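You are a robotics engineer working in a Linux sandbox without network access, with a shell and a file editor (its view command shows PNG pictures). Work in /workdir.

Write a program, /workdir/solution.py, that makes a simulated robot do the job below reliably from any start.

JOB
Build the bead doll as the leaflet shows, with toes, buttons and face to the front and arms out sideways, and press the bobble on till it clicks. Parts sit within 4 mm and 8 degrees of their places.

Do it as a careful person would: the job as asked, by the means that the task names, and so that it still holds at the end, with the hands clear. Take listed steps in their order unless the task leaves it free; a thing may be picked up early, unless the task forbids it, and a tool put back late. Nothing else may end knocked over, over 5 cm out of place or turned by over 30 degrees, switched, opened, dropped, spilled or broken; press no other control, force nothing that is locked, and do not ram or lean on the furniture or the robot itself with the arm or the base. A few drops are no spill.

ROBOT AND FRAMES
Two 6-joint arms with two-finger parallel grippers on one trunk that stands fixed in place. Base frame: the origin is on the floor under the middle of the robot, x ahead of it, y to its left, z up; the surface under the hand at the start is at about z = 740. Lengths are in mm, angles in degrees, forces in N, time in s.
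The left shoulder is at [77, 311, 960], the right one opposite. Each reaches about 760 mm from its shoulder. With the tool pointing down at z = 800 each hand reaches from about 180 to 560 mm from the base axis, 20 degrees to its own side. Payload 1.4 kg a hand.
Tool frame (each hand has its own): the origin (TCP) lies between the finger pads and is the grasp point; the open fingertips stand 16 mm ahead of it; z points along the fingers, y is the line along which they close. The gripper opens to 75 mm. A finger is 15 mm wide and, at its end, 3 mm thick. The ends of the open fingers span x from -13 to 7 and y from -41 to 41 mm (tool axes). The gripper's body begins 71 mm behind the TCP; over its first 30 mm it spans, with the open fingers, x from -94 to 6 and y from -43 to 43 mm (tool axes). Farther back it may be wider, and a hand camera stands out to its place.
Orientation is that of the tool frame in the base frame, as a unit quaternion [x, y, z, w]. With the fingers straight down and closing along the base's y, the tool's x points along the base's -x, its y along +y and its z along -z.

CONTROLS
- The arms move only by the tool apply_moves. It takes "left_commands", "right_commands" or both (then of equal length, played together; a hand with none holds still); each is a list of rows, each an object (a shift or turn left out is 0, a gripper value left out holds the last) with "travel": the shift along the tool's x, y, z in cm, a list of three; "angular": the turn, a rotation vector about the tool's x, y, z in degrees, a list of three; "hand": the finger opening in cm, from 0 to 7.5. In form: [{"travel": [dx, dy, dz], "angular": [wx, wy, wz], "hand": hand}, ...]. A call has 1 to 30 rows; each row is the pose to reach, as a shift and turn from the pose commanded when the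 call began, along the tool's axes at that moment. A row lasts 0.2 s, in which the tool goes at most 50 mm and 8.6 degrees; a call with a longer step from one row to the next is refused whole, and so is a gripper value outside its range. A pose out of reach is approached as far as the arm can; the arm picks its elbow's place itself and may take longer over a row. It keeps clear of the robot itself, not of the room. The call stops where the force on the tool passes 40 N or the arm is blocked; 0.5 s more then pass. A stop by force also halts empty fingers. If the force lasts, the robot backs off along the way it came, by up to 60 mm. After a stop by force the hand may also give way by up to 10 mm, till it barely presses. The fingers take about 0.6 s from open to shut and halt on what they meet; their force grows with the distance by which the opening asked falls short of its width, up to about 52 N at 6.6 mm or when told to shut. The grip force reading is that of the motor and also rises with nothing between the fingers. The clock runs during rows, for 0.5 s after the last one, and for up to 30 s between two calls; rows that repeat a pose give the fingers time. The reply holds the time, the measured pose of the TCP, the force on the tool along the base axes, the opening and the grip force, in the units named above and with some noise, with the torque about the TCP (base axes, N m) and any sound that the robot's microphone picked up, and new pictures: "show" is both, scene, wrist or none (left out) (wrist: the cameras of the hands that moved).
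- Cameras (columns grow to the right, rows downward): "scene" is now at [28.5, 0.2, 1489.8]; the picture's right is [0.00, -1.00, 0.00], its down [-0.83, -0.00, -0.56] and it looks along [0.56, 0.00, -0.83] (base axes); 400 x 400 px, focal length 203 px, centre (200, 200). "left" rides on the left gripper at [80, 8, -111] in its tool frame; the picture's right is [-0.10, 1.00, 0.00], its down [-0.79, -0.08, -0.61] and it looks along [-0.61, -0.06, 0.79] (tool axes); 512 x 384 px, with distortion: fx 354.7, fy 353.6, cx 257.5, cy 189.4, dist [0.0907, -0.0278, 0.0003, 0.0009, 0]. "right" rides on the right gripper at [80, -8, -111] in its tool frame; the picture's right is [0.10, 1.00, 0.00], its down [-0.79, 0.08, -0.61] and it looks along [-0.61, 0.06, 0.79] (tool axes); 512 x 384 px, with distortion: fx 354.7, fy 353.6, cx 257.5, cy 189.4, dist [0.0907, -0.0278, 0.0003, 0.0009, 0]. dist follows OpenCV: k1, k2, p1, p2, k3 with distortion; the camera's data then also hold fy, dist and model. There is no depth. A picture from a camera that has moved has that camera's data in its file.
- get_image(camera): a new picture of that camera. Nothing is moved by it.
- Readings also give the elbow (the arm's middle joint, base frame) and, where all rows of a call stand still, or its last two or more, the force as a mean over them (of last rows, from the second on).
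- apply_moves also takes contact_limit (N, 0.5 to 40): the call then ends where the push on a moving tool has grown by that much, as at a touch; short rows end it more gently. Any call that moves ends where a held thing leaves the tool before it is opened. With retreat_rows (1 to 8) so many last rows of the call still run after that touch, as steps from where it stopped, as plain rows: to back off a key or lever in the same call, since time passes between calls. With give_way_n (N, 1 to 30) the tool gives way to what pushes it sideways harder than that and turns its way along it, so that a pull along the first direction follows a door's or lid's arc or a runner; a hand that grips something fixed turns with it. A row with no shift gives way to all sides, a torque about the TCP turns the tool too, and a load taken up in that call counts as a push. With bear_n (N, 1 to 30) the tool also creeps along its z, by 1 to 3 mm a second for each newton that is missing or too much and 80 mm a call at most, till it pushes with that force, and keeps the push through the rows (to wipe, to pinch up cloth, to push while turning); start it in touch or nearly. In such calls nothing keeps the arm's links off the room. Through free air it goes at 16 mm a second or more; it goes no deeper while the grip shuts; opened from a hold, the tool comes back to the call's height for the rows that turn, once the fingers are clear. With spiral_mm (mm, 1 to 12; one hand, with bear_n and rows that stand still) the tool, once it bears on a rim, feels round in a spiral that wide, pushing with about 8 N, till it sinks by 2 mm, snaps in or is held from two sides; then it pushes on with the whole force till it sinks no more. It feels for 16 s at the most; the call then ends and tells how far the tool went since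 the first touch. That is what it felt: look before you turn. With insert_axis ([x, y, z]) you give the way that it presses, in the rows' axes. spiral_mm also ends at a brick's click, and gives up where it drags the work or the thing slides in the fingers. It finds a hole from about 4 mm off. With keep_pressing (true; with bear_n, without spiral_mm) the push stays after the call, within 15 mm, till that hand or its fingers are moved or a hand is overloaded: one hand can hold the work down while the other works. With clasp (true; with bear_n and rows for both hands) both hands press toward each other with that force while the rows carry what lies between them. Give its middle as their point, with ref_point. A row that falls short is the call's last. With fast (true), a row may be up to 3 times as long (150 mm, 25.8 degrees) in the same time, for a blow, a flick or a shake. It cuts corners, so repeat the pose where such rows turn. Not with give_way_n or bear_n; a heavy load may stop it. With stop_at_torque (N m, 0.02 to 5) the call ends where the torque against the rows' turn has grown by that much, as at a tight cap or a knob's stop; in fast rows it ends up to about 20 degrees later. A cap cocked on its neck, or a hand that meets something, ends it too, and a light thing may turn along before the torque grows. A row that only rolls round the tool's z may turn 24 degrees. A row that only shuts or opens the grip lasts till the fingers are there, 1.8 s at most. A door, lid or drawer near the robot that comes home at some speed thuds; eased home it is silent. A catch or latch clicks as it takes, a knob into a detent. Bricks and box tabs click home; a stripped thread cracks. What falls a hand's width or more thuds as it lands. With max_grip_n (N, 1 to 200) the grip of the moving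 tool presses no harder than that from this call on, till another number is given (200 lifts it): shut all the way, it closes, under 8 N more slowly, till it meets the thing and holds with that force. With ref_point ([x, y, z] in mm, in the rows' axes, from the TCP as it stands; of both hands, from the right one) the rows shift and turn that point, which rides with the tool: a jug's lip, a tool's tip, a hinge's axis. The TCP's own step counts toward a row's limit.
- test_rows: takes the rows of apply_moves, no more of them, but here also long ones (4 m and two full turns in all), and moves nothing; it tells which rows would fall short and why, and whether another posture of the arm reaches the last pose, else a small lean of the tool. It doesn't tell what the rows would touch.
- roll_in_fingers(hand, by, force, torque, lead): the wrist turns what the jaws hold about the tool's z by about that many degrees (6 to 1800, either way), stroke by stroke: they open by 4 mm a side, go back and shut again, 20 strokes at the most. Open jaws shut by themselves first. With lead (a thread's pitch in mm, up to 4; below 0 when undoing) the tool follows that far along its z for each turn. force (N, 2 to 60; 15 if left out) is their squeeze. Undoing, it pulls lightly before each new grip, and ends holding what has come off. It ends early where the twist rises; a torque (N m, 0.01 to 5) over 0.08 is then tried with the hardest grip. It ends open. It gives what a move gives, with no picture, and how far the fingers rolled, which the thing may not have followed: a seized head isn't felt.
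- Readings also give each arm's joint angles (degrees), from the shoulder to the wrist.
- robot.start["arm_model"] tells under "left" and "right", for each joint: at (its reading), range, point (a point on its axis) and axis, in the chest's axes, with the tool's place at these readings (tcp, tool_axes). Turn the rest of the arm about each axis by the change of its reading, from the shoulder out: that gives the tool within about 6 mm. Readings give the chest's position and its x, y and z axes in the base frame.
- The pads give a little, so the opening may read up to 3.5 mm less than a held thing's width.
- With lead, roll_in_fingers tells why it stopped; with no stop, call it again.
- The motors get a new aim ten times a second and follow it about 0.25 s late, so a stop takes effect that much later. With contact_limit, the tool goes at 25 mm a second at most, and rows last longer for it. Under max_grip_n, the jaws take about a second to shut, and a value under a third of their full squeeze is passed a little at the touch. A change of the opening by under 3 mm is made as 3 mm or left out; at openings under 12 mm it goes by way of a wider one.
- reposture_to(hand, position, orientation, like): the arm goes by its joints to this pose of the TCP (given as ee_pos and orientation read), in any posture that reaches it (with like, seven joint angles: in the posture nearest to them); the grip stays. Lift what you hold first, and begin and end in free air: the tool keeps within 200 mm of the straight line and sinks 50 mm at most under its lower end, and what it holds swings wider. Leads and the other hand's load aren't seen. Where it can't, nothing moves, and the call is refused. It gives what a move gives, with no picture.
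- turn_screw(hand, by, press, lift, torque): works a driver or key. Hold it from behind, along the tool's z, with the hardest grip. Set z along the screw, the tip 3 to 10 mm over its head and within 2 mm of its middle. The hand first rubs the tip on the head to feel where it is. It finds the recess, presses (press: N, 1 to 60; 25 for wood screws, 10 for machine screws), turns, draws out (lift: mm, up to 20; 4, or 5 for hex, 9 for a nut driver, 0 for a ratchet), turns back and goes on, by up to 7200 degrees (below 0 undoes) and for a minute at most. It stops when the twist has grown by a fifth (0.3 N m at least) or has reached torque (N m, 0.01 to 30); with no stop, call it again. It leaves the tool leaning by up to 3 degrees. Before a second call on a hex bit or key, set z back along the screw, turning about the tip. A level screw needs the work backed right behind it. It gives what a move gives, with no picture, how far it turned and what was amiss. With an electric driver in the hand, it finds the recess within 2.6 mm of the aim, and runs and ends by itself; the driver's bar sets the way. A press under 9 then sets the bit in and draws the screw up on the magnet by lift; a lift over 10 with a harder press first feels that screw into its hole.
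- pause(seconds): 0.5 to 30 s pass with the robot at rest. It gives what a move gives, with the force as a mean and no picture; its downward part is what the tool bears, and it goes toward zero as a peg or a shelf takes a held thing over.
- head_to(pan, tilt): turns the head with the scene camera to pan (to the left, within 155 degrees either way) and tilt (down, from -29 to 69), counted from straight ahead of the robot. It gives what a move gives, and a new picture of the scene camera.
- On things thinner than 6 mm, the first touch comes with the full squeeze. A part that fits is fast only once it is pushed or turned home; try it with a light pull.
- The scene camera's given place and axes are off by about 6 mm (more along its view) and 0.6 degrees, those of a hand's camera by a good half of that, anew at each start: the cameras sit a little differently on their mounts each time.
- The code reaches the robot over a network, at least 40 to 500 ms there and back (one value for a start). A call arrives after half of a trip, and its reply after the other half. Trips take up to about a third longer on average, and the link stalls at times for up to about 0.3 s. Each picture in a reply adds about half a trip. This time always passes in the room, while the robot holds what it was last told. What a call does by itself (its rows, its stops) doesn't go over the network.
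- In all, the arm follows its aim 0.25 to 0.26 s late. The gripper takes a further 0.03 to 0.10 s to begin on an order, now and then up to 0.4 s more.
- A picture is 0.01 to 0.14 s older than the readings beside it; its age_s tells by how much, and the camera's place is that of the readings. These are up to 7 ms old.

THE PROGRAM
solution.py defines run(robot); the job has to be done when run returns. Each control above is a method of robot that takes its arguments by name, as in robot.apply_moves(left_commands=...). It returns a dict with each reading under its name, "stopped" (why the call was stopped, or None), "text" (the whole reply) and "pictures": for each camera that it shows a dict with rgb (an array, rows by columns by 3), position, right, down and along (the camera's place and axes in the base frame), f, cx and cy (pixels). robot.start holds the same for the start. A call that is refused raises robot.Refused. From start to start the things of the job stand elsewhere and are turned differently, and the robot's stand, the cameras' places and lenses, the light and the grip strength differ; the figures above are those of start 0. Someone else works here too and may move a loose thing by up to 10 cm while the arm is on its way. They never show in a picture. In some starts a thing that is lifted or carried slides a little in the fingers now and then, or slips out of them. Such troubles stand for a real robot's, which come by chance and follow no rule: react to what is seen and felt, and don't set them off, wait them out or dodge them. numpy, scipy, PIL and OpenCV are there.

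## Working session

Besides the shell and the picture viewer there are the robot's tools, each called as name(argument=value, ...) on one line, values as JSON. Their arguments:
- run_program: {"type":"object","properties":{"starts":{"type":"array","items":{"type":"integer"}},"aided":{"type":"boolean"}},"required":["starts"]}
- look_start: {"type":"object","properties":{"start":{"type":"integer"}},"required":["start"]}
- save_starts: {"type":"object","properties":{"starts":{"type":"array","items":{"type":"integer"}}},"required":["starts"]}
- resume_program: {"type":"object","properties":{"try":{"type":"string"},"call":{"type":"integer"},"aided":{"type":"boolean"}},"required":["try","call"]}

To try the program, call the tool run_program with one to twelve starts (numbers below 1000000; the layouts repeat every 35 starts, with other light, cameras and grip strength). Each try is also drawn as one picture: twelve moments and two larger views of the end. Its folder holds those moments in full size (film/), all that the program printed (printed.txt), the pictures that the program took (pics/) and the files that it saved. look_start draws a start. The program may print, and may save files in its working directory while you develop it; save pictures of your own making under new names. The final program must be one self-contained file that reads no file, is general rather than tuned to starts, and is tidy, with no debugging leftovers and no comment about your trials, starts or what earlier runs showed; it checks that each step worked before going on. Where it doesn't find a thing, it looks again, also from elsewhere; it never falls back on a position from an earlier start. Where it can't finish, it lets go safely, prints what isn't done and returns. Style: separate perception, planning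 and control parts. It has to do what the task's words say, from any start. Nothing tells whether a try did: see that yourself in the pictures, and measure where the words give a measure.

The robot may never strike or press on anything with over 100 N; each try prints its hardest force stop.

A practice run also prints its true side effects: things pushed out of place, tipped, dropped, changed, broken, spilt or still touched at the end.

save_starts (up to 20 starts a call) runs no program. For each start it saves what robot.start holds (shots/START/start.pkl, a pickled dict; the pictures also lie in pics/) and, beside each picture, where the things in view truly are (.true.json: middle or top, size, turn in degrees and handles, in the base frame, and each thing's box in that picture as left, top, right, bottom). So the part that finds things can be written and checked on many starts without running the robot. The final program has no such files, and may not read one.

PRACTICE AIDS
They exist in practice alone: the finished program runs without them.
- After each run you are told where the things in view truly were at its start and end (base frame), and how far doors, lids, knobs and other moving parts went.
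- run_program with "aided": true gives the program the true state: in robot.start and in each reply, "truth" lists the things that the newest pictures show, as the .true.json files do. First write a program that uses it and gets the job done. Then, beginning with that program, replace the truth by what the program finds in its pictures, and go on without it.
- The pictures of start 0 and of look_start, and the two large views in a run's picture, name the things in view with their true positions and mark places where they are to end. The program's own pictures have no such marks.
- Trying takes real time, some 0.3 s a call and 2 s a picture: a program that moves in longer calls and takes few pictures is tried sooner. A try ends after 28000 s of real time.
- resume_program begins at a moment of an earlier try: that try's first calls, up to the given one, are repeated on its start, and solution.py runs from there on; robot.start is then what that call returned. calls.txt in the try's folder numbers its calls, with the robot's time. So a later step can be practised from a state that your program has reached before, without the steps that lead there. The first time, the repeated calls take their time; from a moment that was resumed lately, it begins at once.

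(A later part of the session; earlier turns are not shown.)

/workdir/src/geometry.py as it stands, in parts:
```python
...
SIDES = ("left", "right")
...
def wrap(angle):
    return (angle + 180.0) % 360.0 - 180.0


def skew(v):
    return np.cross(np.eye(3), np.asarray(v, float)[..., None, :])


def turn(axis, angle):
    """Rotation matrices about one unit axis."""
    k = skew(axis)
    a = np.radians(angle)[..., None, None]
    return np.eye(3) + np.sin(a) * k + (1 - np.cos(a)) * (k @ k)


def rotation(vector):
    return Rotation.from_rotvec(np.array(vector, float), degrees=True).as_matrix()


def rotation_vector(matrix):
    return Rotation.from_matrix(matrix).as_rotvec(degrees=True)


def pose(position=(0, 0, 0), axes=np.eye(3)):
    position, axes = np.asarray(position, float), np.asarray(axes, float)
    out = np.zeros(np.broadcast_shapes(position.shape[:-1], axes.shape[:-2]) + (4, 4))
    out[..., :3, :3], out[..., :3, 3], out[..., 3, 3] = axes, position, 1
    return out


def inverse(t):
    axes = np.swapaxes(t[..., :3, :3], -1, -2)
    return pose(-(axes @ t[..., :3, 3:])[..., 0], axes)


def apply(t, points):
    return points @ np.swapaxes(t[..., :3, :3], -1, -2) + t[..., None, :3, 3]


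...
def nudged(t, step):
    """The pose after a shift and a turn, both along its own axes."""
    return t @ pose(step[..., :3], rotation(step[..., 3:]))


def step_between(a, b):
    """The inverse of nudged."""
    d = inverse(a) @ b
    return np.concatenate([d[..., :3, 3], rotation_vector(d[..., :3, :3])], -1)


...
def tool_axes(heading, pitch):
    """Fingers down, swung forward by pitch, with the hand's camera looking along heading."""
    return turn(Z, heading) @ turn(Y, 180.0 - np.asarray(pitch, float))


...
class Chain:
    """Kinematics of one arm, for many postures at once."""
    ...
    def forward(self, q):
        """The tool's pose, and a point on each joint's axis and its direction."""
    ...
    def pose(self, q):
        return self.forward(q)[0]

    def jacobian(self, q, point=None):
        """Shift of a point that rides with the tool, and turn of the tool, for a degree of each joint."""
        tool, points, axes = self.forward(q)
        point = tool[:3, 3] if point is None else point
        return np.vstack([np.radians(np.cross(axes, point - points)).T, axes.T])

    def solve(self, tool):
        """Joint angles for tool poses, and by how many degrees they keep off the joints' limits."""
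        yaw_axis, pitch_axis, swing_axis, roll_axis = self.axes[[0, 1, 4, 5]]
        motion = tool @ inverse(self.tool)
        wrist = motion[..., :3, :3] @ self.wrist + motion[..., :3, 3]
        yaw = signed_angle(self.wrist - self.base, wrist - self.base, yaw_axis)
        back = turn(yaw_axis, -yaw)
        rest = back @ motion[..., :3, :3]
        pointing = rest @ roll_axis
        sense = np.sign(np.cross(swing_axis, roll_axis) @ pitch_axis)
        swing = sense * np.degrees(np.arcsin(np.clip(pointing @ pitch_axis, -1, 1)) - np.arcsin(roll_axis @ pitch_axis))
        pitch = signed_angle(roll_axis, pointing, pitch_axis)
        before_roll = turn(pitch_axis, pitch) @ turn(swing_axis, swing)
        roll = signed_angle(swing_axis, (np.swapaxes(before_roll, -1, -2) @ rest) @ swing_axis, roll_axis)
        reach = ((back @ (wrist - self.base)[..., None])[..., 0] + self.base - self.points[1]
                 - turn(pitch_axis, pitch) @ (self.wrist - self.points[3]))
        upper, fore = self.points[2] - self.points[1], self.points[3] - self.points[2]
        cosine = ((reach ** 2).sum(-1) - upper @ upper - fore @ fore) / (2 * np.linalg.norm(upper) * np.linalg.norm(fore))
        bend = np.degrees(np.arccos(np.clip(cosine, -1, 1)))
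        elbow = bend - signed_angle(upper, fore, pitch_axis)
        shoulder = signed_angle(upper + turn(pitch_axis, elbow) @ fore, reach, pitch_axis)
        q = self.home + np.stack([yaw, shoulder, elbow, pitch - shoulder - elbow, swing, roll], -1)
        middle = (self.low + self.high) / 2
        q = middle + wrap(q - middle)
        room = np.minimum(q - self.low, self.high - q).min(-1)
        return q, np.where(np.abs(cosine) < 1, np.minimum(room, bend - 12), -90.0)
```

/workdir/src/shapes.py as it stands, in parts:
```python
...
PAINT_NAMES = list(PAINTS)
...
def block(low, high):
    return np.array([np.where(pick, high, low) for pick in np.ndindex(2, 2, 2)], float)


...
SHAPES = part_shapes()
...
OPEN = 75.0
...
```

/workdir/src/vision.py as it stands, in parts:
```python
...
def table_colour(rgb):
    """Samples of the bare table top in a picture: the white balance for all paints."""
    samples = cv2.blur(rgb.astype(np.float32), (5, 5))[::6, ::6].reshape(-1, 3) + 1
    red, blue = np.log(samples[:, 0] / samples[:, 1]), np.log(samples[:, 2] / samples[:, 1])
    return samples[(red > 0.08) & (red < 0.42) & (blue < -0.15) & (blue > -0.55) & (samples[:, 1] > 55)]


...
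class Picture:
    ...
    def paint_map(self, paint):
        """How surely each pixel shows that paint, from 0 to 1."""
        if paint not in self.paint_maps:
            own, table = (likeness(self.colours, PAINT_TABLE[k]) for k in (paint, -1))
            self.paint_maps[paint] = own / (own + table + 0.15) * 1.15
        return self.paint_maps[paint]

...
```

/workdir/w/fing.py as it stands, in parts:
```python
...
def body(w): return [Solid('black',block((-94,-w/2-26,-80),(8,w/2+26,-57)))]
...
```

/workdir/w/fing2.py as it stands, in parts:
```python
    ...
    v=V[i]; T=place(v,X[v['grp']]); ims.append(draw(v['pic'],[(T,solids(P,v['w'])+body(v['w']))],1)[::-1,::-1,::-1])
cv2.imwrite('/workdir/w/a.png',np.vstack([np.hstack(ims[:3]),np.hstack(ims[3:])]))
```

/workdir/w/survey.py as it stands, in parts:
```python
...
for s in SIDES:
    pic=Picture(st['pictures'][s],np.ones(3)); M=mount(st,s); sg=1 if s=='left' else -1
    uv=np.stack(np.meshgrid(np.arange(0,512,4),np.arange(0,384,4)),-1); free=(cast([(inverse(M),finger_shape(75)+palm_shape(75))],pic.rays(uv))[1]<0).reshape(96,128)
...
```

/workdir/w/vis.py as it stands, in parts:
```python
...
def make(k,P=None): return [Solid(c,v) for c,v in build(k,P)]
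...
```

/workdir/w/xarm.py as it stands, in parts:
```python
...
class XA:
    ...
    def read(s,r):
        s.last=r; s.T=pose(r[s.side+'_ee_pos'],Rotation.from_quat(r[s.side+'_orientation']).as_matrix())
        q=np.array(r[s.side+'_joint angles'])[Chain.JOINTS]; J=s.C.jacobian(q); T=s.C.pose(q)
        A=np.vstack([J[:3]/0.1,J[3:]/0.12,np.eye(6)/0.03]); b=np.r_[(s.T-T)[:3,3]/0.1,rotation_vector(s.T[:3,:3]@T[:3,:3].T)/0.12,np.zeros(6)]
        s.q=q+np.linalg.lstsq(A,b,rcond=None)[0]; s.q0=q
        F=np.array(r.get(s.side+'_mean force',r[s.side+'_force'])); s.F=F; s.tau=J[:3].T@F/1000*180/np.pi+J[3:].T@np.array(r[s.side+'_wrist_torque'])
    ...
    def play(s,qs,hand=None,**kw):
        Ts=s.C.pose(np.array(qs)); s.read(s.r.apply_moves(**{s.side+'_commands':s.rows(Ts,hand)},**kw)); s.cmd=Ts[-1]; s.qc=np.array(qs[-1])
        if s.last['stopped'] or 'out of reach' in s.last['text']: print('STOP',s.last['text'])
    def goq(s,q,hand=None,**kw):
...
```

```bash
cd /workdir; cat > src/control.py <<'E'
from shapes import *
# ---- begin
# ======================================================================================
# Control: moving an arm with soft, sticky joints. Poses here are as the motors read them.
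# ======================================================================================
class Trouble(Exception):
    """A step did not go as planned; the caller may look again and retry."""


class Arm:
    # How far the command must lead a joint, going up and going down, before it follows.
    DRAG = np.array([[0.45, 1.0, 0.8, 1.0, 0.95, 0.95], [0.45, 1.45, 1.05, 1.0, 0.95, 0.95]])
    # Scatter of the smallest step that each joint can make.
    SCATTER = np.array([0.08, 0.16, 0.2, 0.14, 0.1, 0.1])

    def __init__(self, robot, side):
        self.robot, self.side = robot, side
        self.chain = Chain(robot.start, side)
        self.drag = self.DRAG.copy()
        self.read(robot.start)
        self.aim, self.aim_pose = self.q.copy(), self.chain.pose(self.q)

    def read(self, reply):
        """Take the joint angles from a reply, refined by the tool's pose, which is read more finely."""
        q = np.array(reply[self.side + "_joint angles"])[Chain.JOINTS]
        tool, slope = self.chain.pose(q), self.chain.jacobian(q)
        axes = Rotation.from_quat(reply[self.side + "_orientation"]).as_matrix()
        miss = np.r_[reply[self.side + "_ee_pos"] - tool[:3, 3], rotation_vector(axes @ tool[:3, :3].T), np.zeros(6)]
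        noise = np.repeat([0.1, 0.12, 0.05, 0.05], 3)
        self.q = q + np.linalg.lstsq(np.vstack([slope, np.eye(6)]) / noise[:, None], miss / noise, rcond=None)[0]
        self.opening, self.reply = reply[self.side + "_width"], reply

    def rows(self, postures):
        steps = step_between(self.aim_pose, self.chain.pose(np.array(postures)))
        return [{"travel": list(step[:3] / 10), "angular": list(step[3:])} for step in steps]

    def spaced(self, postures, stride=40.0, twist=7.5):
        """The way through these postures, filled in so that no row is too long."""
        filled = []
        for a, b in zip(postures, postures[1:]):
            count = 1
            while True:
                way = np.linspace(a, b, count + 1)
                tools = self.chain.pose(way)
                steps = step_between(tools[:-1], tools[1:])
                excess = max(np.linalg.norm(steps[:, :3], axis=1).max() / stride,
                             np.linalg.norm(steps[:, 3:], axis=1).max() / twist, np.abs(b - a).max() / count / 10)
                if excess <= 1:
                    break
                count = max(count + 1, int(count * excess))
            filled.extend(way[1:])
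        return filled

    def send(self, postures, opening=None, **options):
        """Command these postures one after the other, and return the sounds that were heard."""
        postures = self.spaced([self.aim, *np.clip(postures, self.chain.low + 0.3, self.chain.high - 0.3)], 48, 8.3)
        heard = ""
        for first in range(0, len(postures), 30):
            batch = postures[first:first + 30]
            rows = self.rows(batch)
            if opening is not None:
                rows = [dict(row, hand=float(np.clip(opening, 0, OPEN)) / 10) for row in rows]
            reply = self.robot.apply_moves(**{self.side + "_commands": rows}, **options)
            self.read(reply)
            self.aim, self.aim_pose = batch[-1], self.chain.pose(batch[-1])
            heard += " ".join(str(value) for key, value in reply.items() if "sound" in key)
            if reply["stopped"] or "out of reach" in reply["text"]:
                self.resynchronise()
                raise Trouble(f"the {self.side} arm was stopped: {reply['stopped'] or 'out of reach'}")
        return heard

    def resynchronise(self):
        """After a stop the commanded pose is unknown: command the pose that is read."""
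        position, orientation, joints = (self.reply[f"{self.side}_{key}"]
                                         for key in ("ee_pos", "orientation", "joint angles"))
        self.aim = self.q.copy()
        self.aim_pose = pose(position, Rotation.from_quat(orientation).as_matrix())
        try:
            self.read(self.robot.reposture_to(hand=self.side, position=position, orientation=orientation, like=joints))
        except self.robot.Refused:
            pass

    def slack(self, q):
        """The command under which the joints stay at q."""
        return q + (self.drag[0] - self.drag[1]) / 2

    def lead(self, motion):
        share = np.clip(np.abs(motion) / 0.03, 0, 1)
        return self.slack(0) * (1 - share) + share * np.where(motion > 0, self.drag[0], -self.drag[1])

    def follow(self, way, stride=40.0, opening=None, **options):
        """Go through the postures, leading each joint by its friction, and relax at the end."""
        way = np.array([self.q, *self.spaced([self.q, *way], stride, min(7.5, stride / 2))])
        way = np.insert(way, -1, (way[-2] + 2 * way[-1]) / 3, axis=0)
        rows = [q + self.lead(motion) for q, motion in zip(way[1:], np.diff(way, axis=0))]
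        return self.send([*rows, self.slack(way[-1])], opening, **options)

    def twitch(self, change):
        """Move some joints a little, and learn from how far they went."""
        before = self.q
        heard = self.follow([before + change], stride=3.0)
        moved = np.flatnonzero(change)
        short = (before + change - self.q)[moved] * np.sign(change[moved])
        self.drag[(change[moved] < 0).astype(int), moved] += 0.6 * np.clip(short, -0.3, 0.3)
        self.drag = np.clip(self.drag, 0.5 * self.DRAG, 1.7 * self.DRAG)
        return heard

    def settle(self, goal, point, across, upward, angle, tries=14):
        """Bring a point that rides with the tool to its place at the goal posture, within the tolerances."""
        target = self.chain.pose(goal)
        scale = 1 / np.array([across, across, upward, angle, angle, angle])
        subsets = [np.flatnonzero(pick) for pick in np.ndindex(*[2] * 6) if any(pick)]
        for attempt in range(tries + 1):
            tool = self.chain.pose(self.q)
            here = apply(tool, point[None])[0]
            miss = scale * np.r_[apply(target, point[None])[0] - here, rotation_vector(target[:3, :3] @ tool[:3, :3].T)]
            worst = max(np.hypot(*miss[:2]), abs(miss[2]), np.linalg.norm(miss[3:]))
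            if worst < 1 + 0.04 * attempt or attempt == tries:
                return worst
            slope = scale[:, None] * self.chain.jacobian(self.q, here)
            best, change = np.inf, np.zeros(6)
            for joints in subsets:
                steps = np.linalg.lstsq(slope[:, joints], miss, rcond=None)[0]
                left = miss - slope[:, joints] @ steps
                cost = left @ left + ((slope[:, joints] * self.SCATTER[joints]) ** 2).sum()
                if cost < best:
                    best, change = cost, np.zeros(6)
                    change[joints] = steps
            self.twitch(change)

    def set_fingers(self, opening, force=None):
        options = {} if force is None else {"max_grip_n": force}
        return self.send([self.aim] * 3, opening, **options)

    def picture(self):
        self.send([self.aim], show="wrist")
        return self.reply["pictures"][self.side]
E
cat > solution.py <<'E'
import sys; sys.path.insert(0,'/workdir/src')
from control import *
import pickle
np.set_printoptions(precision=2,suppress=True,linewidth=220)
SURVEY={'left':[(270,400,985,-80,-15),(420,400,985,-80,0),(420,80,985,-80,15),(370,0,985,-40,15),(420,240,985,0,15),(420,160,985,40,15),(420,0,1040,80,-30),(420,160,1040,100,-30),(320,240,1040,120,-30)],
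'right':[(420,-320,985,80,15),(420,-80,985,80,15),(270,80,985,60,15),(270,-160,985,20,0),(370,-160,985,-20,15)]}
def run(robot):
    A={s:Arm(robot,s) for s in SIDES}; log=[]
    def go(s,x,y,z,h,p,**kw):
        q,room=A[s].chain.solve(pose([x,y,z],tool_axes(h,p))); assert room>0; A[s].follow([q],**kw); return q
    def park(s): go(s,230,(1 if s=='left' else -1)*470,1030,(1 if s=='left' else -1)*20,10,opening=75)
    park('left'); park('right')
    for s in SIDES:
        for v in SURVEY[s]:
            q=go(s,*v); p=A[s].picture(); log.append((s,A[s].q.copy(),A[s].opening,p,A[s].reply.get('truth')))
        # servo test
        res=[]; rng=np.random.default_rng(0)
        for k in range(3):
            T=pose([420+rng.uniform(-40,80),(1 if s=='left' else -1)*rng.uniform(0,100),1000],tool_axes((-30 if s=='left' else 30)+rng.uniform(-30,30),40)); q=A[s].chain.solve(T)[0]
            A[s].follow([q]); e0=step_between(T,A[s].chain.pose(A[s].q)); t0=A[s].reply['time_s']; n=[0]; tw=A[s].twitch
            def cnt(c): n[0]+=1; return tw(c)
            A[s].twitch=cnt; w=A[s].settle(q,np.array([0,0,15.]),0.5,1.5,1.2); del A[s].twitch
            q1=A[s].q.copy(); A[s].send([A[s].aim]*10)
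            res.append(f"{np.linalg.norm(e0[:3]):.1f}mm n={n[0]} w={w:.1f} creep {np.linalg.norm(A[s].chain.pose(q1)[:3,3]-A[s].chain.pose(A[s].q)[:3,3]):.1f}")
        print(s,res,A[s].drag.ravel())
        park(s)
    pickle.dump((robot.start,log),open('log.pkl','wb'))
E
```

```text
(no output)
```

run_program(starts=[1,2,9,33], aided=true)

```text
start 1: the program ran to its end; ended at 124 s after 64 calls; force stops 0; side effects: none; picture: runs/012_start1/film.png
truly, at the start (base frame, mm): doll plinth middle [504.0, 31.0, 783.0], turned -101.0 degrees; doll shoe middle [313.0, -101.0, 747.0], turned -42.0 degrees; striped doll stocking middle [269.0, -127.0, 758.0], turned -121.0 degrees; doll shoe middle [376.0, -37.0, 747.0], turned -99.0 degrees; striped doll stocking middle [411.0, 95.0, 758.0], turned -59.0 degrees; doll skirt middle [570.0, 158.0, 827.0], turned 20.0 degrees; doll flounce middle [549.0, -112.0, 747.0], turned -99.0 degrees; doll sash middle [360.0, 63.0, 744.0], turned -166.0 degrees; doll bodice middle [400.0, -208.0, 758.0], turned -180.0 degrees; doll arm middle [554.0, -109.0, 762.0], turned -32.0 degrees; doll arm middle [653.0, 1.0, 780.0], turned 92.0 degrees; doll ruff middle [355.0, 148.0, 744.0], turned 58.0 degrees; doll head middle [422.0, 192.0, 756.0], turned -77.0 degrees; doll wig middle [456.0, 347.0, 757.0], turned 15.0 degrees; doll hat middle [425.0, -115.0, 748.0], turned 45.0 degrees; hat bobble middle [356.0, -125.0, 749.0], turned 129.0 degrees
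truly, at the end (base frame, mm): doll plinth middle [504.0, 31.0, 783.0], turned -101.0 degrees; doll shoe middle [313.0, -101.0, 747.0], turned -42.0 degrees; striped doll stocking middle [269.0, -127.0, 758.0], turned -121.0 degrees; doll shoe middle [376.0, -37.0, 747.0], turned -99.0 degrees; striped doll stocking middle [411.0, 95.0, 758.0], turned -59.0 degrees; doll skirt middle [570.0, 158.0, 827.0], turned 20.0 degrees; doll flounce middle [549.0, -112.0, 747.0], turned -99.0 degrees; doll sash middle [360.0, 63.0, 744.0], turned -166.0 degrees; doll bodice middle [400.0, -208.0, 758.0], turned -180.0 degrees; doll arm middle [554.0, -109.0, 762.0], turned -32.0 degrees; doll ruff middle [355.0, 148.0, 744.0], turned 58.0 degrees; doll head middle [422.0, 192.0, 756.0], turned -77.0 degrees; doll wig middle [456.0, 347.0, 757.0], turned 15.0 degrees; doll hat middle [425.0, -115.0, 748.0], turned 45.0 degrees
left ['4.7mm n=3 w=0.9 creep 0.5', '3.7mm n=5 w=0.9 creep 0.1', '3.3mm n=1 w=0.5 creep 0.1'] [0.45 0.92 0.8  1.06 0.93 0.8  0.45 1.43 1.05 1.31 0.74 0.76]
right ['5.5mm n=2 w=0.8 creep 0.1', '1.9mm n=2 w=0.9 creep 0.2', '5.1mm n=7 w=0.9 creep 0.0'] [0.45 1.18 0.8  1.   0.81 0.98 0.45 1.45 1.05 1.16 0.95 0.82]

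start 2: the program ran to its end; ended at 123 s after 63 calls; force stops 0; side effects: none; picture: runs/012_start2/film.png
truly, at the start (base frame, mm): doll plinth middle [393.0, 132.0, 783.0], turned -52.0 degrees; doll shoe middle [260.0, 210.0, 747.0], turned 96.0 degrees; striped doll stocking middle [404.0, 18.0, 758.0], turned -176.0 degrees; doll shoe middle [315.0, 8.0, 747.0], turned -67.0 degrees; striped doll stocking middle [285.0, -63.0, 758.0], turned 108.0 degrees; doll skirt middle [349.0, 289.0, 827.0], turned 76.0 degrees; doll flounce middle [516.0, 67.0, 747.0], turned -88.0 degrees; doll sash middle [411.0, 394.0, 744.0], turned 23.0 degrees; doll bodice middle [323.0, -121.0, 758.0], turned -153.0 degrees; doll arm middle [591.0, 154.0, 780.0], turned -20.0 degrees; doll arm middle [528.0, 177.0, 780.0], turned 160.0 degrees; doll ruff middle [336.0, 382.0, 744.0], turned -133.0 degrees; doll head middle [238.0, 98.0, 756.0], turned 25.0 degrees; doll wig middle [185.0, 253.0, 757.0], turned 79.0 degrees; doll hat middle [451.0, -134.0, 748.0], turned -143.0 degrees; hat bobble middle [388.0, -47.0, 749.0], turned 148.0 degrees
truly, at the end (base frame, mm): doll plinth middle [393.0, 132.0, 783.0], turned -52.0 degrees; doll shoe middle [260.0, 210.0, 747.0], turned 96.0 degrees; striped doll stocking middle [404.0, 18.0, 758.0], turned -176.0 degrees; doll shoe middle [315.0, 8.0, 747.0], turned -67.0 degrees; striped doll stocking middle [285.0, -63.0, 758.0], turned 108.0 degrees; doll skirt middle [349.0, 289.0, 827.0], turned 76.0 degrees; doll flounce middle [516.0, 67.0, 747.0], turned -88.0 degrees; doll sash middle [411.0, 394.0, 744.0], turned 23.0 degrees; doll bodice middle [323.0, -121.0, 758.0], turned -153.0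 degrees; doll arm middle [528.0, 177.0, 780.0], turned 160.0 degrees; doll ruff middle [336.0, 382.0, 744.0], turned -133.0 degrees; doll head middle [238.0, 98.0, 756.0], turned 25.0 degrees; doll wig middle [185.0, 253.0, 757.0], turned 79.0 degrees; doll hat middle [451.0, -134.0, 748.0], turned -143.0 degrees; pink kit box right lid wing middle [190.0, 493.0, 741.0], turned to 0.0 degrees (shut 90.0, open 0.0); pink kit box lid flap middle [314.0, 475.0, 741.0], turned to 0.0 degrees (shut 90.0, open 0.0)
truly, parts that move: pink kit box lid flap turns from 90 (shut) to 0 (open) degrees: 0 at the start, 0 to 0 on the way, 0 at the end; pink kit box right lid wing turns from 90 (shut) to 0 (open) degrees: 0 at the start, 0 to 0 on the way, 0 at the end
left ['2.8mm n=3 w=0.5 creep 0.2', '2.5mm n=5 w=0.8 creep 0.1', '3.1mm n=3 w=0.9 creep 0.3'] [0.45 1.14 0.8  1.01 0.87 0.81 0.45 1.45 1.05 1.15 0.73 0.74]
right ['4.6mm n=2 w=0.9 creep 0.2', '2.9mm n=1 w=0.4 creep 0.1', '4.7mm n=5 w=0.7 creep 0.0'] [0.45 1.09 0.8  1.   1.04 0.86 0.45 1.45 1.05 1.16 0.96 1.01]

start 9: the program ran to its end; ended at 114 s after 61 calls; force stops 0; side effects: none; picture: runs/012_start9/film.png
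truly, at the start (base frame, mm): doll plinth middle [463.0, 26.0, 783.0], turned -56.0 degrees; doll shoe middle [236.0, 71.0, 747.0], turned 13.0 degrees; striped doll stocking middle [585.0, -117.0, 758.0], turned -108.0 degrees; doll shoe middle [323.0, 46.0, 747.0], turned 66.0 degrees; striped doll stocking middle [264.0, -59.0, 758.0], turned 140.0 degrees; doll skirt middle [445.0, 157.0, 827.0], turned -78.0 degrees; doll flounce middle [510.0, -119.0, 747.0], turned -75.0 degrees; doll sash middle [495.0, 269.0, 744.0], turned -89.0 degrees; doll bodice middle [405.0, -206.0, 758.0], turned 106.0 degrees; doll arm middle [561.0, -50.0, 748.0], turned -106.0 degrees; doll arm middle [563.0, 114.0, 780.0], turned 125.0 degrees; doll ruff middle [324.0, 174.0, 744.0], turned -156.0 degrees; doll head middle [337.0, -76.0, 756.0], turned 73.0 degrees; doll wig middle [392.0, 261.0, 757.0], turned -69.0 degrees; doll hat middle [444.0, -296.0, 748.0], turned 45.0 degrees; hat bobble middle [514.0, -234.0, 749.0], turned 120.0 degrees
truly, at the end (base frame, mm): doll plinth middle [463.0, 26.0, 783.0], turned -56.0 degrees; doll shoe middle [236.0, 71.0, 747.0], turned 13.0 degrees; doll shoe middle [323.0, 46.0, 747.0], turned 66.0 degrees; doll skirt middle [445.0, 157.0, 827.0], turned -78.0 degrees; doll flounce middle [510.0, -119.0, 747.0], turned -75.0 degrees; doll sash middle [495.0, 269.0, 744.0], turned -89.0 degrees; doll bodice middle [405.0, -206.0, 758.0], turned 106.0 degrees; doll ruff middle [324.0, 174.0, 744.0], turned -156.0 degrees; doll head middle [337.0, -76.0, 756.0], turned 73.0 degrees; doll wig middle [392.0, 261.0, 757.0], turned -69.0 degrees; doll hat middle [444.0, -296.0, 748.0], turned 45.0 degrees; hat bobble middle [514.0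, -234.0, 749.0], turned 120.0 degrees; pink kit box back wall middle [255.0, 525.0, 741.0], turned to -0.0 degrees (shut 90.0, open 0.0); pink kit box right lid wing middle [240.0, 393.0, 741.0], turned to 0.0 degrees (shut 90.0, open 0.0); pink kit box lid middle [311.0, 448.0, 741.0], turned to 0.0 degrees (shut 90.0, open 0.0); pink kit box middle [196.0, 606.0, 741.0], turned -144.0 degrees
truly, parts that move: pink kit box lid flap turns from 90 (shut) to 0 (open) degrees: 0 at the start, 0 to 0 on the way, 0 at the end; pink kit box back wall turns from 90 (shut) to 0 (open) degrees: -0 at the start, -0 to -0 on the way, -0 at the end; pink kit box right lid wing turns from 90 (shut) to 0 (open) degrees: 0 at the start, 0 to 0 on the way, 0 at the end; pink kit box lid turns from 90 (shut) to 0 (open) degrees: 0 at the start, 0 to 0 on the way, 0 at the end; pink kit box right back ear turns from 90 (shut) to 0 (open) degrees: 0 at the start, 0 to 0 on the way, 0 at the end
left ['3.9mm n=4 w=0.9 creep 0.1', '4.3mm n=1 w=1.0 creep 0.2', '4.6mm n=2 w=0.6 creep 0.3'] [0.45 0.91 0.8  0.95 1.04 0.81 0.45 1.45 1.05 1.2  1.17 0.88]
right ['4.7mm n=3 w=0.8 creep 0.1', '3.0mm n=5 w=1.1 creep 0.1', '2.7mm n=2 w=0.8 creep 0.2'] [0.45 1.02 0.8  1.   0.8  0.69 0.63 1.45 1.05 1.25 0.97 0.89]

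start 33: the program ran to its end; ended at 116 s after 59 calls; force stops 0; side effects: none; picture: runs/012_start33/film.png
truly, at the start (base frame, mm): doll plinth middle [363.0, 176.0, 783.0], turned -54.0 degrees; doll shoe middle [294.0, -82.0, 747.0], turned 9.0 degrees; doll shoe middle [205.0, 66.0, 747.0], turned 43.0 degrees; doll skirt middle [176.0, 360.0, 827.0], turned 2.0 degrees; doll flounce middle [467.0, 109.0, 747.0], turned -54.0 degrees; doll bodice middle [419.0, 21.0, 758.0], turned -141.0 degrees; doll arm middle [470.0, 118.0, 762.0], turned -6.0 degrees; doll arm middle [451.0, 292.0, 780.0], turned 111.0 degrees; doll ruff middle [198.0, 190.0, 744.0], turned -99.0 degrees; doll head middle [338.0, 28.0, 756.0], turned 56.0 degrees; doll wig middle [314.0, 336.0, 757.0], turned -92.0 degrees; doll hat middle [552.0, 83.0, 748.0], turned -55.0 degrees; hat bobble middle [278.0, 3.0, 749.0], turned 136.0 degrees; arm rest middle [463.0, 260.0, 773.0], turned -69.0 degrees; bead doll leaflet middle [629.0, 369.0, 873.0], turned -54.0 degrees; pink kit box lid flap middle [264.0, 525.0, 741.0], turned to 0.0 degrees (shut 90.0, open 0.0)
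truly, at the end (base frame, mm): doll plinth middle [363.0, 176.0, 783.0], turned -54.0 degrees; doll shoe middle [294.0, -82.0, 747.0], turned 9.0 degrees; striped doll stocking middle [258.0, 201.0, 758.0], turned 140.0 degrees; doll shoe middle [205.0, 66.0, 747.0], turned 43.0 degrees; striped doll stocking middle [208.0, 6.0, 758.0], turned 43.0 degrees; doll skirt middle [176.0, 360.0, 827.0], turned 2.0 degrees; doll flounce middle [467.0, 109.0, 747.0], turned -54.0 degrees; doll sash middle [282.0, 441.0, 744.0], turned -102.0 degrees; doll bodice middle [419.0, 21.0, 758.0], turned -141.0 degrees; doll arm middle [451.0, 292.0, 780.0], turned 111.0 degrees; doll ruff middle [198.0, 190.0, 744.0], turned -99.0 degrees; doll head middle [338.0, 28.0, 756.0], turned 56.0 degrees; doll wig middle [314.0, 336.0, 757.0], turned -92.0 degrees; doll hat middle [552.0, 83.0, 748.0], turned -55.0 degrees; pink kit box lid flap middle [264.0, 525.0, 741.0], turned to 0.0 degrees (shut 90.0, open 0.0); pink kit box lid middle [211.0, 598.0, 741.0], turned to 0.0 degrees (shut 90.0, open 0.0)
truly, parts that move: pink kit box lid flap turns from 90 (shut) to 0 (open) degrees: 0 at the start, 0 to 0 on the way, 0 at the end; pink kit box right lid wing turns from 90 (shut) to 0 (open) degrees: 0 at the start, 0 to 0 on the way, 0 at the end; pink kit box lid turns from 90 (shut) to 0 (open) degrees: 0 at the start, 0 to 0 on the way, 0 at the end
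left ['3.5mm n=3 w=1.1 creep 0.1', '3.2mm n=3 w=0.7 creep 0.3', '3.4mm n=3 w=0.9 creep 0.2'] [0.45 0.99 0.8  0.8  1.05 0.79 0.45 1.33 1.05 1.16 1.06 0.95]
right ['3.9mm n=2 w=0.9 creep 0.1', '1.5mm n=1 w=0.7 creep 0.2', '3.5mm n=3 w=0.8 creep 0.3'] [0.45 1.35 0.8  1.02 1.   0.94 0.45 1.45 1.05 1.13 0.88 0.97]
```

```bash
cd /workdir; cat > src/world.py <<'E'
from vision import *
# ---- begin
# ======================================================================================
# Perception, part 2: one Kalman filter for the errors of both arms and the poses of all parts
# ======================================================================================
def spread_of(across, upward, tilt, yaw):
    return np.diag([across, across, upward, tilt, tilt, yaw]) ** 2.0


class Body:
    """A part. Its pose is in the room's frame, or in the tool's frame while a hand holds it."""

    def __init__(self, kind, place, slot):
        self.kind, self.place, self.slot = kind, place, slot
        self.holder = None
        self.seat = None
        self.faced = kind not in MARKED
        self.facing_votes = np.zeros(len(YAWS))
        self.seen_from = []
        self.misses = 0

    @property
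    def solids(self):
        return [solid for solid in SHAPES[self.kind] if self.faced or not solid.mark]


YAWS = np.arange(0.0, 360.0, 4.0)
MARKED = ("skirt", "bodice", "head", "wig")


class Calibration:
    """Where the tool and the camera of one arm truly are, given its joint readings."""

    BASE, OFFSET, SCALE, SAG, MOUNT, LOCAL = (slice(6 * k, 6 * k + 6) for k in range(6))
    SPREAD = np.array([14, 14, 14, 0.6, 1.0, 0.6, 0.8, 0.8, 0.8, 2.5, 2.5, 2.5, *[0.008] * 6,
                       0, 0.06, 0.1, 0.3, 0.5, 0.5, 2, 2, 4.5, 0.3, 0.3, 0.3, 0.07, 0.07, 0.1, 0.15, 0.15, 0.15])
    USUAL = np.array([20.0, 40.0, 70.0, 50.0, 90.0, 0.0])
    MASSES = np.array([1.3, 1.0, 0.45, 0.4, 0.7])

    def __init__(self, start, side, first):
        self.chain = Chain(start, side)
        data = start["pictures"][side]
        axes = rotation(rotation_vector(np.c_[data["right"], data["down"], data["along"]]))
        self.nominal_mount = inverse(self.chain.tool) @ pose(data["position"], axes)
        self.values = np.zeros(len(self.SPREAD))
        self.slot = slice(first, first + len(self.SPREAD))
        self.q, self.opening = self.chain.home, start[side + "_width"]

    def load(self, q):
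        """Rough torque of the arm's own weight on each joint."""
        tool, points, axes = self.chain.forward(q)
        centres = np.vstack([(points[1:3] + points[2:4]) / 2, points[4:], apply(tool, np.array([[-45.0, 0, -85]]))])
        weights = np.outer(self.MASSES, -0.00981 * Z)
        return np.array([0, *[axes[j] @ np.cross(centres[j - 1:] - points[j], weights[j - 1:]).sum(0) for j in range(1, 6)]])

    def bend(self, q):
        v = self.values
        return v[self.OFFSET] + v[self.SCALE] * (q - self.USUAL) + v[self.SAG] * self.load(q) + v[self.LOCAL]

    def base(self):
        pivot = pose(self.chain.base)
        return nudged(pivot, self.values[self.BASE]) @ inverse(pivot)

    def mount(self):
        return nudged(self.nominal_mount, self.values[self.MOUNT])

    def tool(self, q=None):
        q = self.q if q is None else q
        return self.base() @ self.chain.pose(q + self.bend(q))

    def camera(self):
        return self.tool() @ self.mount()

    def rough_postures(self, tools):
        """Joint readings for many true tool poses, and their room to the joints' limits."""
        q, reachable = self.chain.solve(inverse(self.base()) @ tools)
        q = q - self.bend(self.USUAL)
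        return q, np.minimum(reachable, self.chain.room(q))

    def posture(self, tool):
        """The joint readings at which the tool truly has that pose."""
        true, reachable = self.chain.solve(inverse(self.base()) @ tool)
        q = true - self.bend(true - self.bend(true))
        return q, min(reachable, self.chain.room(q))

    def twists(self, camera):
        """How the tool, or the camera, moves in the room with each value: shift at the origin, and turn."""
        def about(points, axes):
            return np.hstack([np.radians(np.cross(points, axes)), axes]).T

        def free(frame):
            axes = frame[:3, :3].T
            return np.hstack([np.hstack([axes, np.zeros((3, 3))]).T, about(frame[:3, 3], axes)])

        base = self.base()
        _, points, axes = self.chain.forward(self.q + self.bend(self.q))
        joints = about(apply(base, points), axes @ base[:3, :3].T)
        return np.hstack([free(base @ pose(self.chain.base)), joints, joints * (self.q - self.USUAL),
                          joints * self.load(self.q), free(self.camera()) * camera, joints])


class World:
    FLOOR = np.diag([0.1, 0.1, 0.1, 0.4, 0.4, 0.4]) ** 2

    def __init__(self, start):
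        size = len(Calibration.SPREAD)
        self.arms = {side: Calibration(start, side, k * size) for k, side in enumerate(SIDES)}
        self.covariance = np.diag(np.tile(Calibration.SPREAD, 2) ** 2)
        self.bodies = []

    def of_kind(self, kind):
        return [body for body in self.bodies if body.kind == kind]

    def held_by(self, side):
        return next((body for body in self.bodies if body.holder == side), None)

    def pose_of(self, body):
        return body.place if body.holder is None else self.arms[body.holder].tool() @ body.place

    def add(self, kind, place, spread):
        size = len(self.covariance)
        self.covariance = np.pad(self.covariance, (0, 6))
        self.bodies.append(Body(kind, place, slice(size, size + 6)))
        self.put(self.bodies[-1], place, spread)
        return self.bodies[-1]

    def put(self, body, place, spread, holder=None):
        """Forget what was known of a part's pose. The spread is along the room's axes."""
        body.place, body.holder = place, holder
        self.covariance[body.slot] = self.covariance[:, body.slot] = 0
        self.loosen(body, spread)

    def loosen(self, body, spread):
        axes = np.kron(np.eye(2), self.pose_of(body)[:3, :3])
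        self.covariance[body.slot, body.slot] += axes.T @ spread @ axes

    def move_arm(self, side, q, opening):
        """The arm is at a new posture: the part of its error that no model explains has changed a little."""
        arm = self.arms[side]
        kept = np.exp(-(np.linalg.norm(q - arm.q) / 35) ** 1.3)
        local = np.arange(len(self.covariance))[arm.slot][arm.LOCAL]
        arm.values[arm.LOCAL] *= kept
        self.covariance[local] *= kept
        self.covariance[:, local] *= kept
        self.covariance[local, local] += (1 - kept ** 2) * arm.SPREAD[arm.LOCAL] ** 2
        arm.q, arm.opening = q, opening

    def slope(self, side, place, holder=None, slot=None):
        """How a pose seen by a camera changes with the state, as a step along its own axes."""
        back = place[:3, :3].T
        to_own = np.block([[back, -np.radians(back @ skew(place[:3, 3]))], [np.zeros((3, 3)), back]])
        slope = np.zeros((6, len(self.covariance)))
        slope[:, self.arms[side].slot] -= to_own @ self.arms[side].twists(True)
        if holder is not None:
            slope[:, self.arms[holder].slot] += to_own @ self.arms[holder].twists(False)
        if slot is not None:
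            slope[:, slot] += np.eye(6)
        return slope

    def expect(self, side, body):
        """A part's pose in a camera's frame, and its slope. A body of None stands for that hand's fingers."""
        if body is None:
            place, slope = self.arms[side].tool(), self.slope(side, self.arms[side].tool(), side)
        else:
            place, slope = self.pose_of(body), self.slope(side, self.pose_of(body), body.holder, body.slot)
        return inverse(self.arms[side].camera()) @ place, slope

    def spread_seen(self, side, body):
        place, slope = self.expect(side, body)
        return place, slope @ self.covariance @ slope.T + self.FLOOR

    def surprise(self, side, body, fit):
        """Squared Mahalanobis distance between a fit and what was expected."""
        place, spread = self.spread_seen(side, body)
        step = step_between(place, fit.place)
        return step @ np.linalg.solve(np.eye(6) + fit.information @ spread, fit.information @ step)

    def absorb(self, side, body, fit):
        """Update the state with a fit, relinearising once."""
        soften = np.linalg.inv(np.eye(6) + fit.information @ self.FLOOR)
        information, pull = soften @ fit.information, soften @ fit.pull
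        done = np.zeros(len(self.covariance))
        for _ in range(2):
            place, slope = self.expect(side, body)
            gain = self.covariance @ slope.T @ np.linalg.inv(information @ slope @ self.covariance @ slope.T + np.eye(6))
            change = gain @ (pull + information @ (step_between(place, fit.linearised) + slope @ done)) - done
            done += change
            for arm in self.arms.values():
                arm.values += change[arm.slot]
            for other in self.bodies:
                other.place = nudged(other.place, change[other.slot])
        self.covariance -= gain @ (information @ slope @ self.covariance)
        self.covariance = (self.covariance + self.covariance.T) / 2
E
python3 - <<'E'
import re
p='/workdir/src/geometry.py'; s=open(p).read()
s=s.replace('''        """Joint angles for tool poses, and by how many degrees they keep off the joints' limits."""''','''        """Joint angles for tool poses, and by how many degrees the elbow is from being stretched out."""''')
s=s.replace('''        q = middle + wrap(q - middle)
        room = np.minimum(q - self.low, self.high - q).min(-1)
        return q, np.where(np.abs(cosine) < 1, np.minimum(room, bend - 12), -90.0)
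''','''        return middle + wrap(q - middle), np.where(np.abs(cosine) < 1, bend - 12, -90.0)

    def room(self, q):
        """By how many degrees the joints keep off their limits."""
        return np.minimum(q - self.low, self.high - q).min(-1)
''')
open(p,'w').write(s)
E
cat > w/maps.py <<'E'
import sys; sys.path.insert(0,'/workdir/src')
from world import *
import pickle
run=sys.argv[1]; st,log=pickle.load(open(f'/workdir/runs/{run}/log.pkl','rb'))
W={s:np.median(np.vstack([table_colour(l[3]['rgb']) for l in log if l[0]==s]),0) for s in SIDES}; print(W,[len(table_colour(l[3]['rgb'])) for l in log])
COL={'red':(255,0,0),'auburn':(200,100,0),'walnut':(90,50,20),'white':(255,255,255),'pink':(255,150,200),'purple':(150,0,255),'skin':(0,255,255),'green':(0,200,0),'teal':(0,100,255),'yellow':(255,255,0)}
ims=[]
for i in map(int,sys.argv[2:]):
    s,q,w,p,_=log[i]; pic=Picture(p,W[s]); m=np.array([pic.paint_map(PAINT_NAMES.index(c)) for c in COL])
    ims.append(np.vstack([p['rgb'][::-1,::-1],(np.array(list(COL.values()))[m.argmax(0)]*m.max(0)[...,None].clip(0,1)).astype(np.uint8)[::-1,::-1]]))
cv2.imwrite('/workdir/w/a.png',np.hstack(ims)[...,::-1])
E
python3 w/maps.py 012_start9 2 3 10
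```

```text
{'left': array([137.84, 109.2 ,  81.64], dtype=float32), 'right': array([158.72, 126.94,  91.86], dtype=float32)} [1868, 2374, 2383, 2229, 1990, 1776, 3268, 2859, 2474, 2202, 2760, 2447, 2562, 1821]
```

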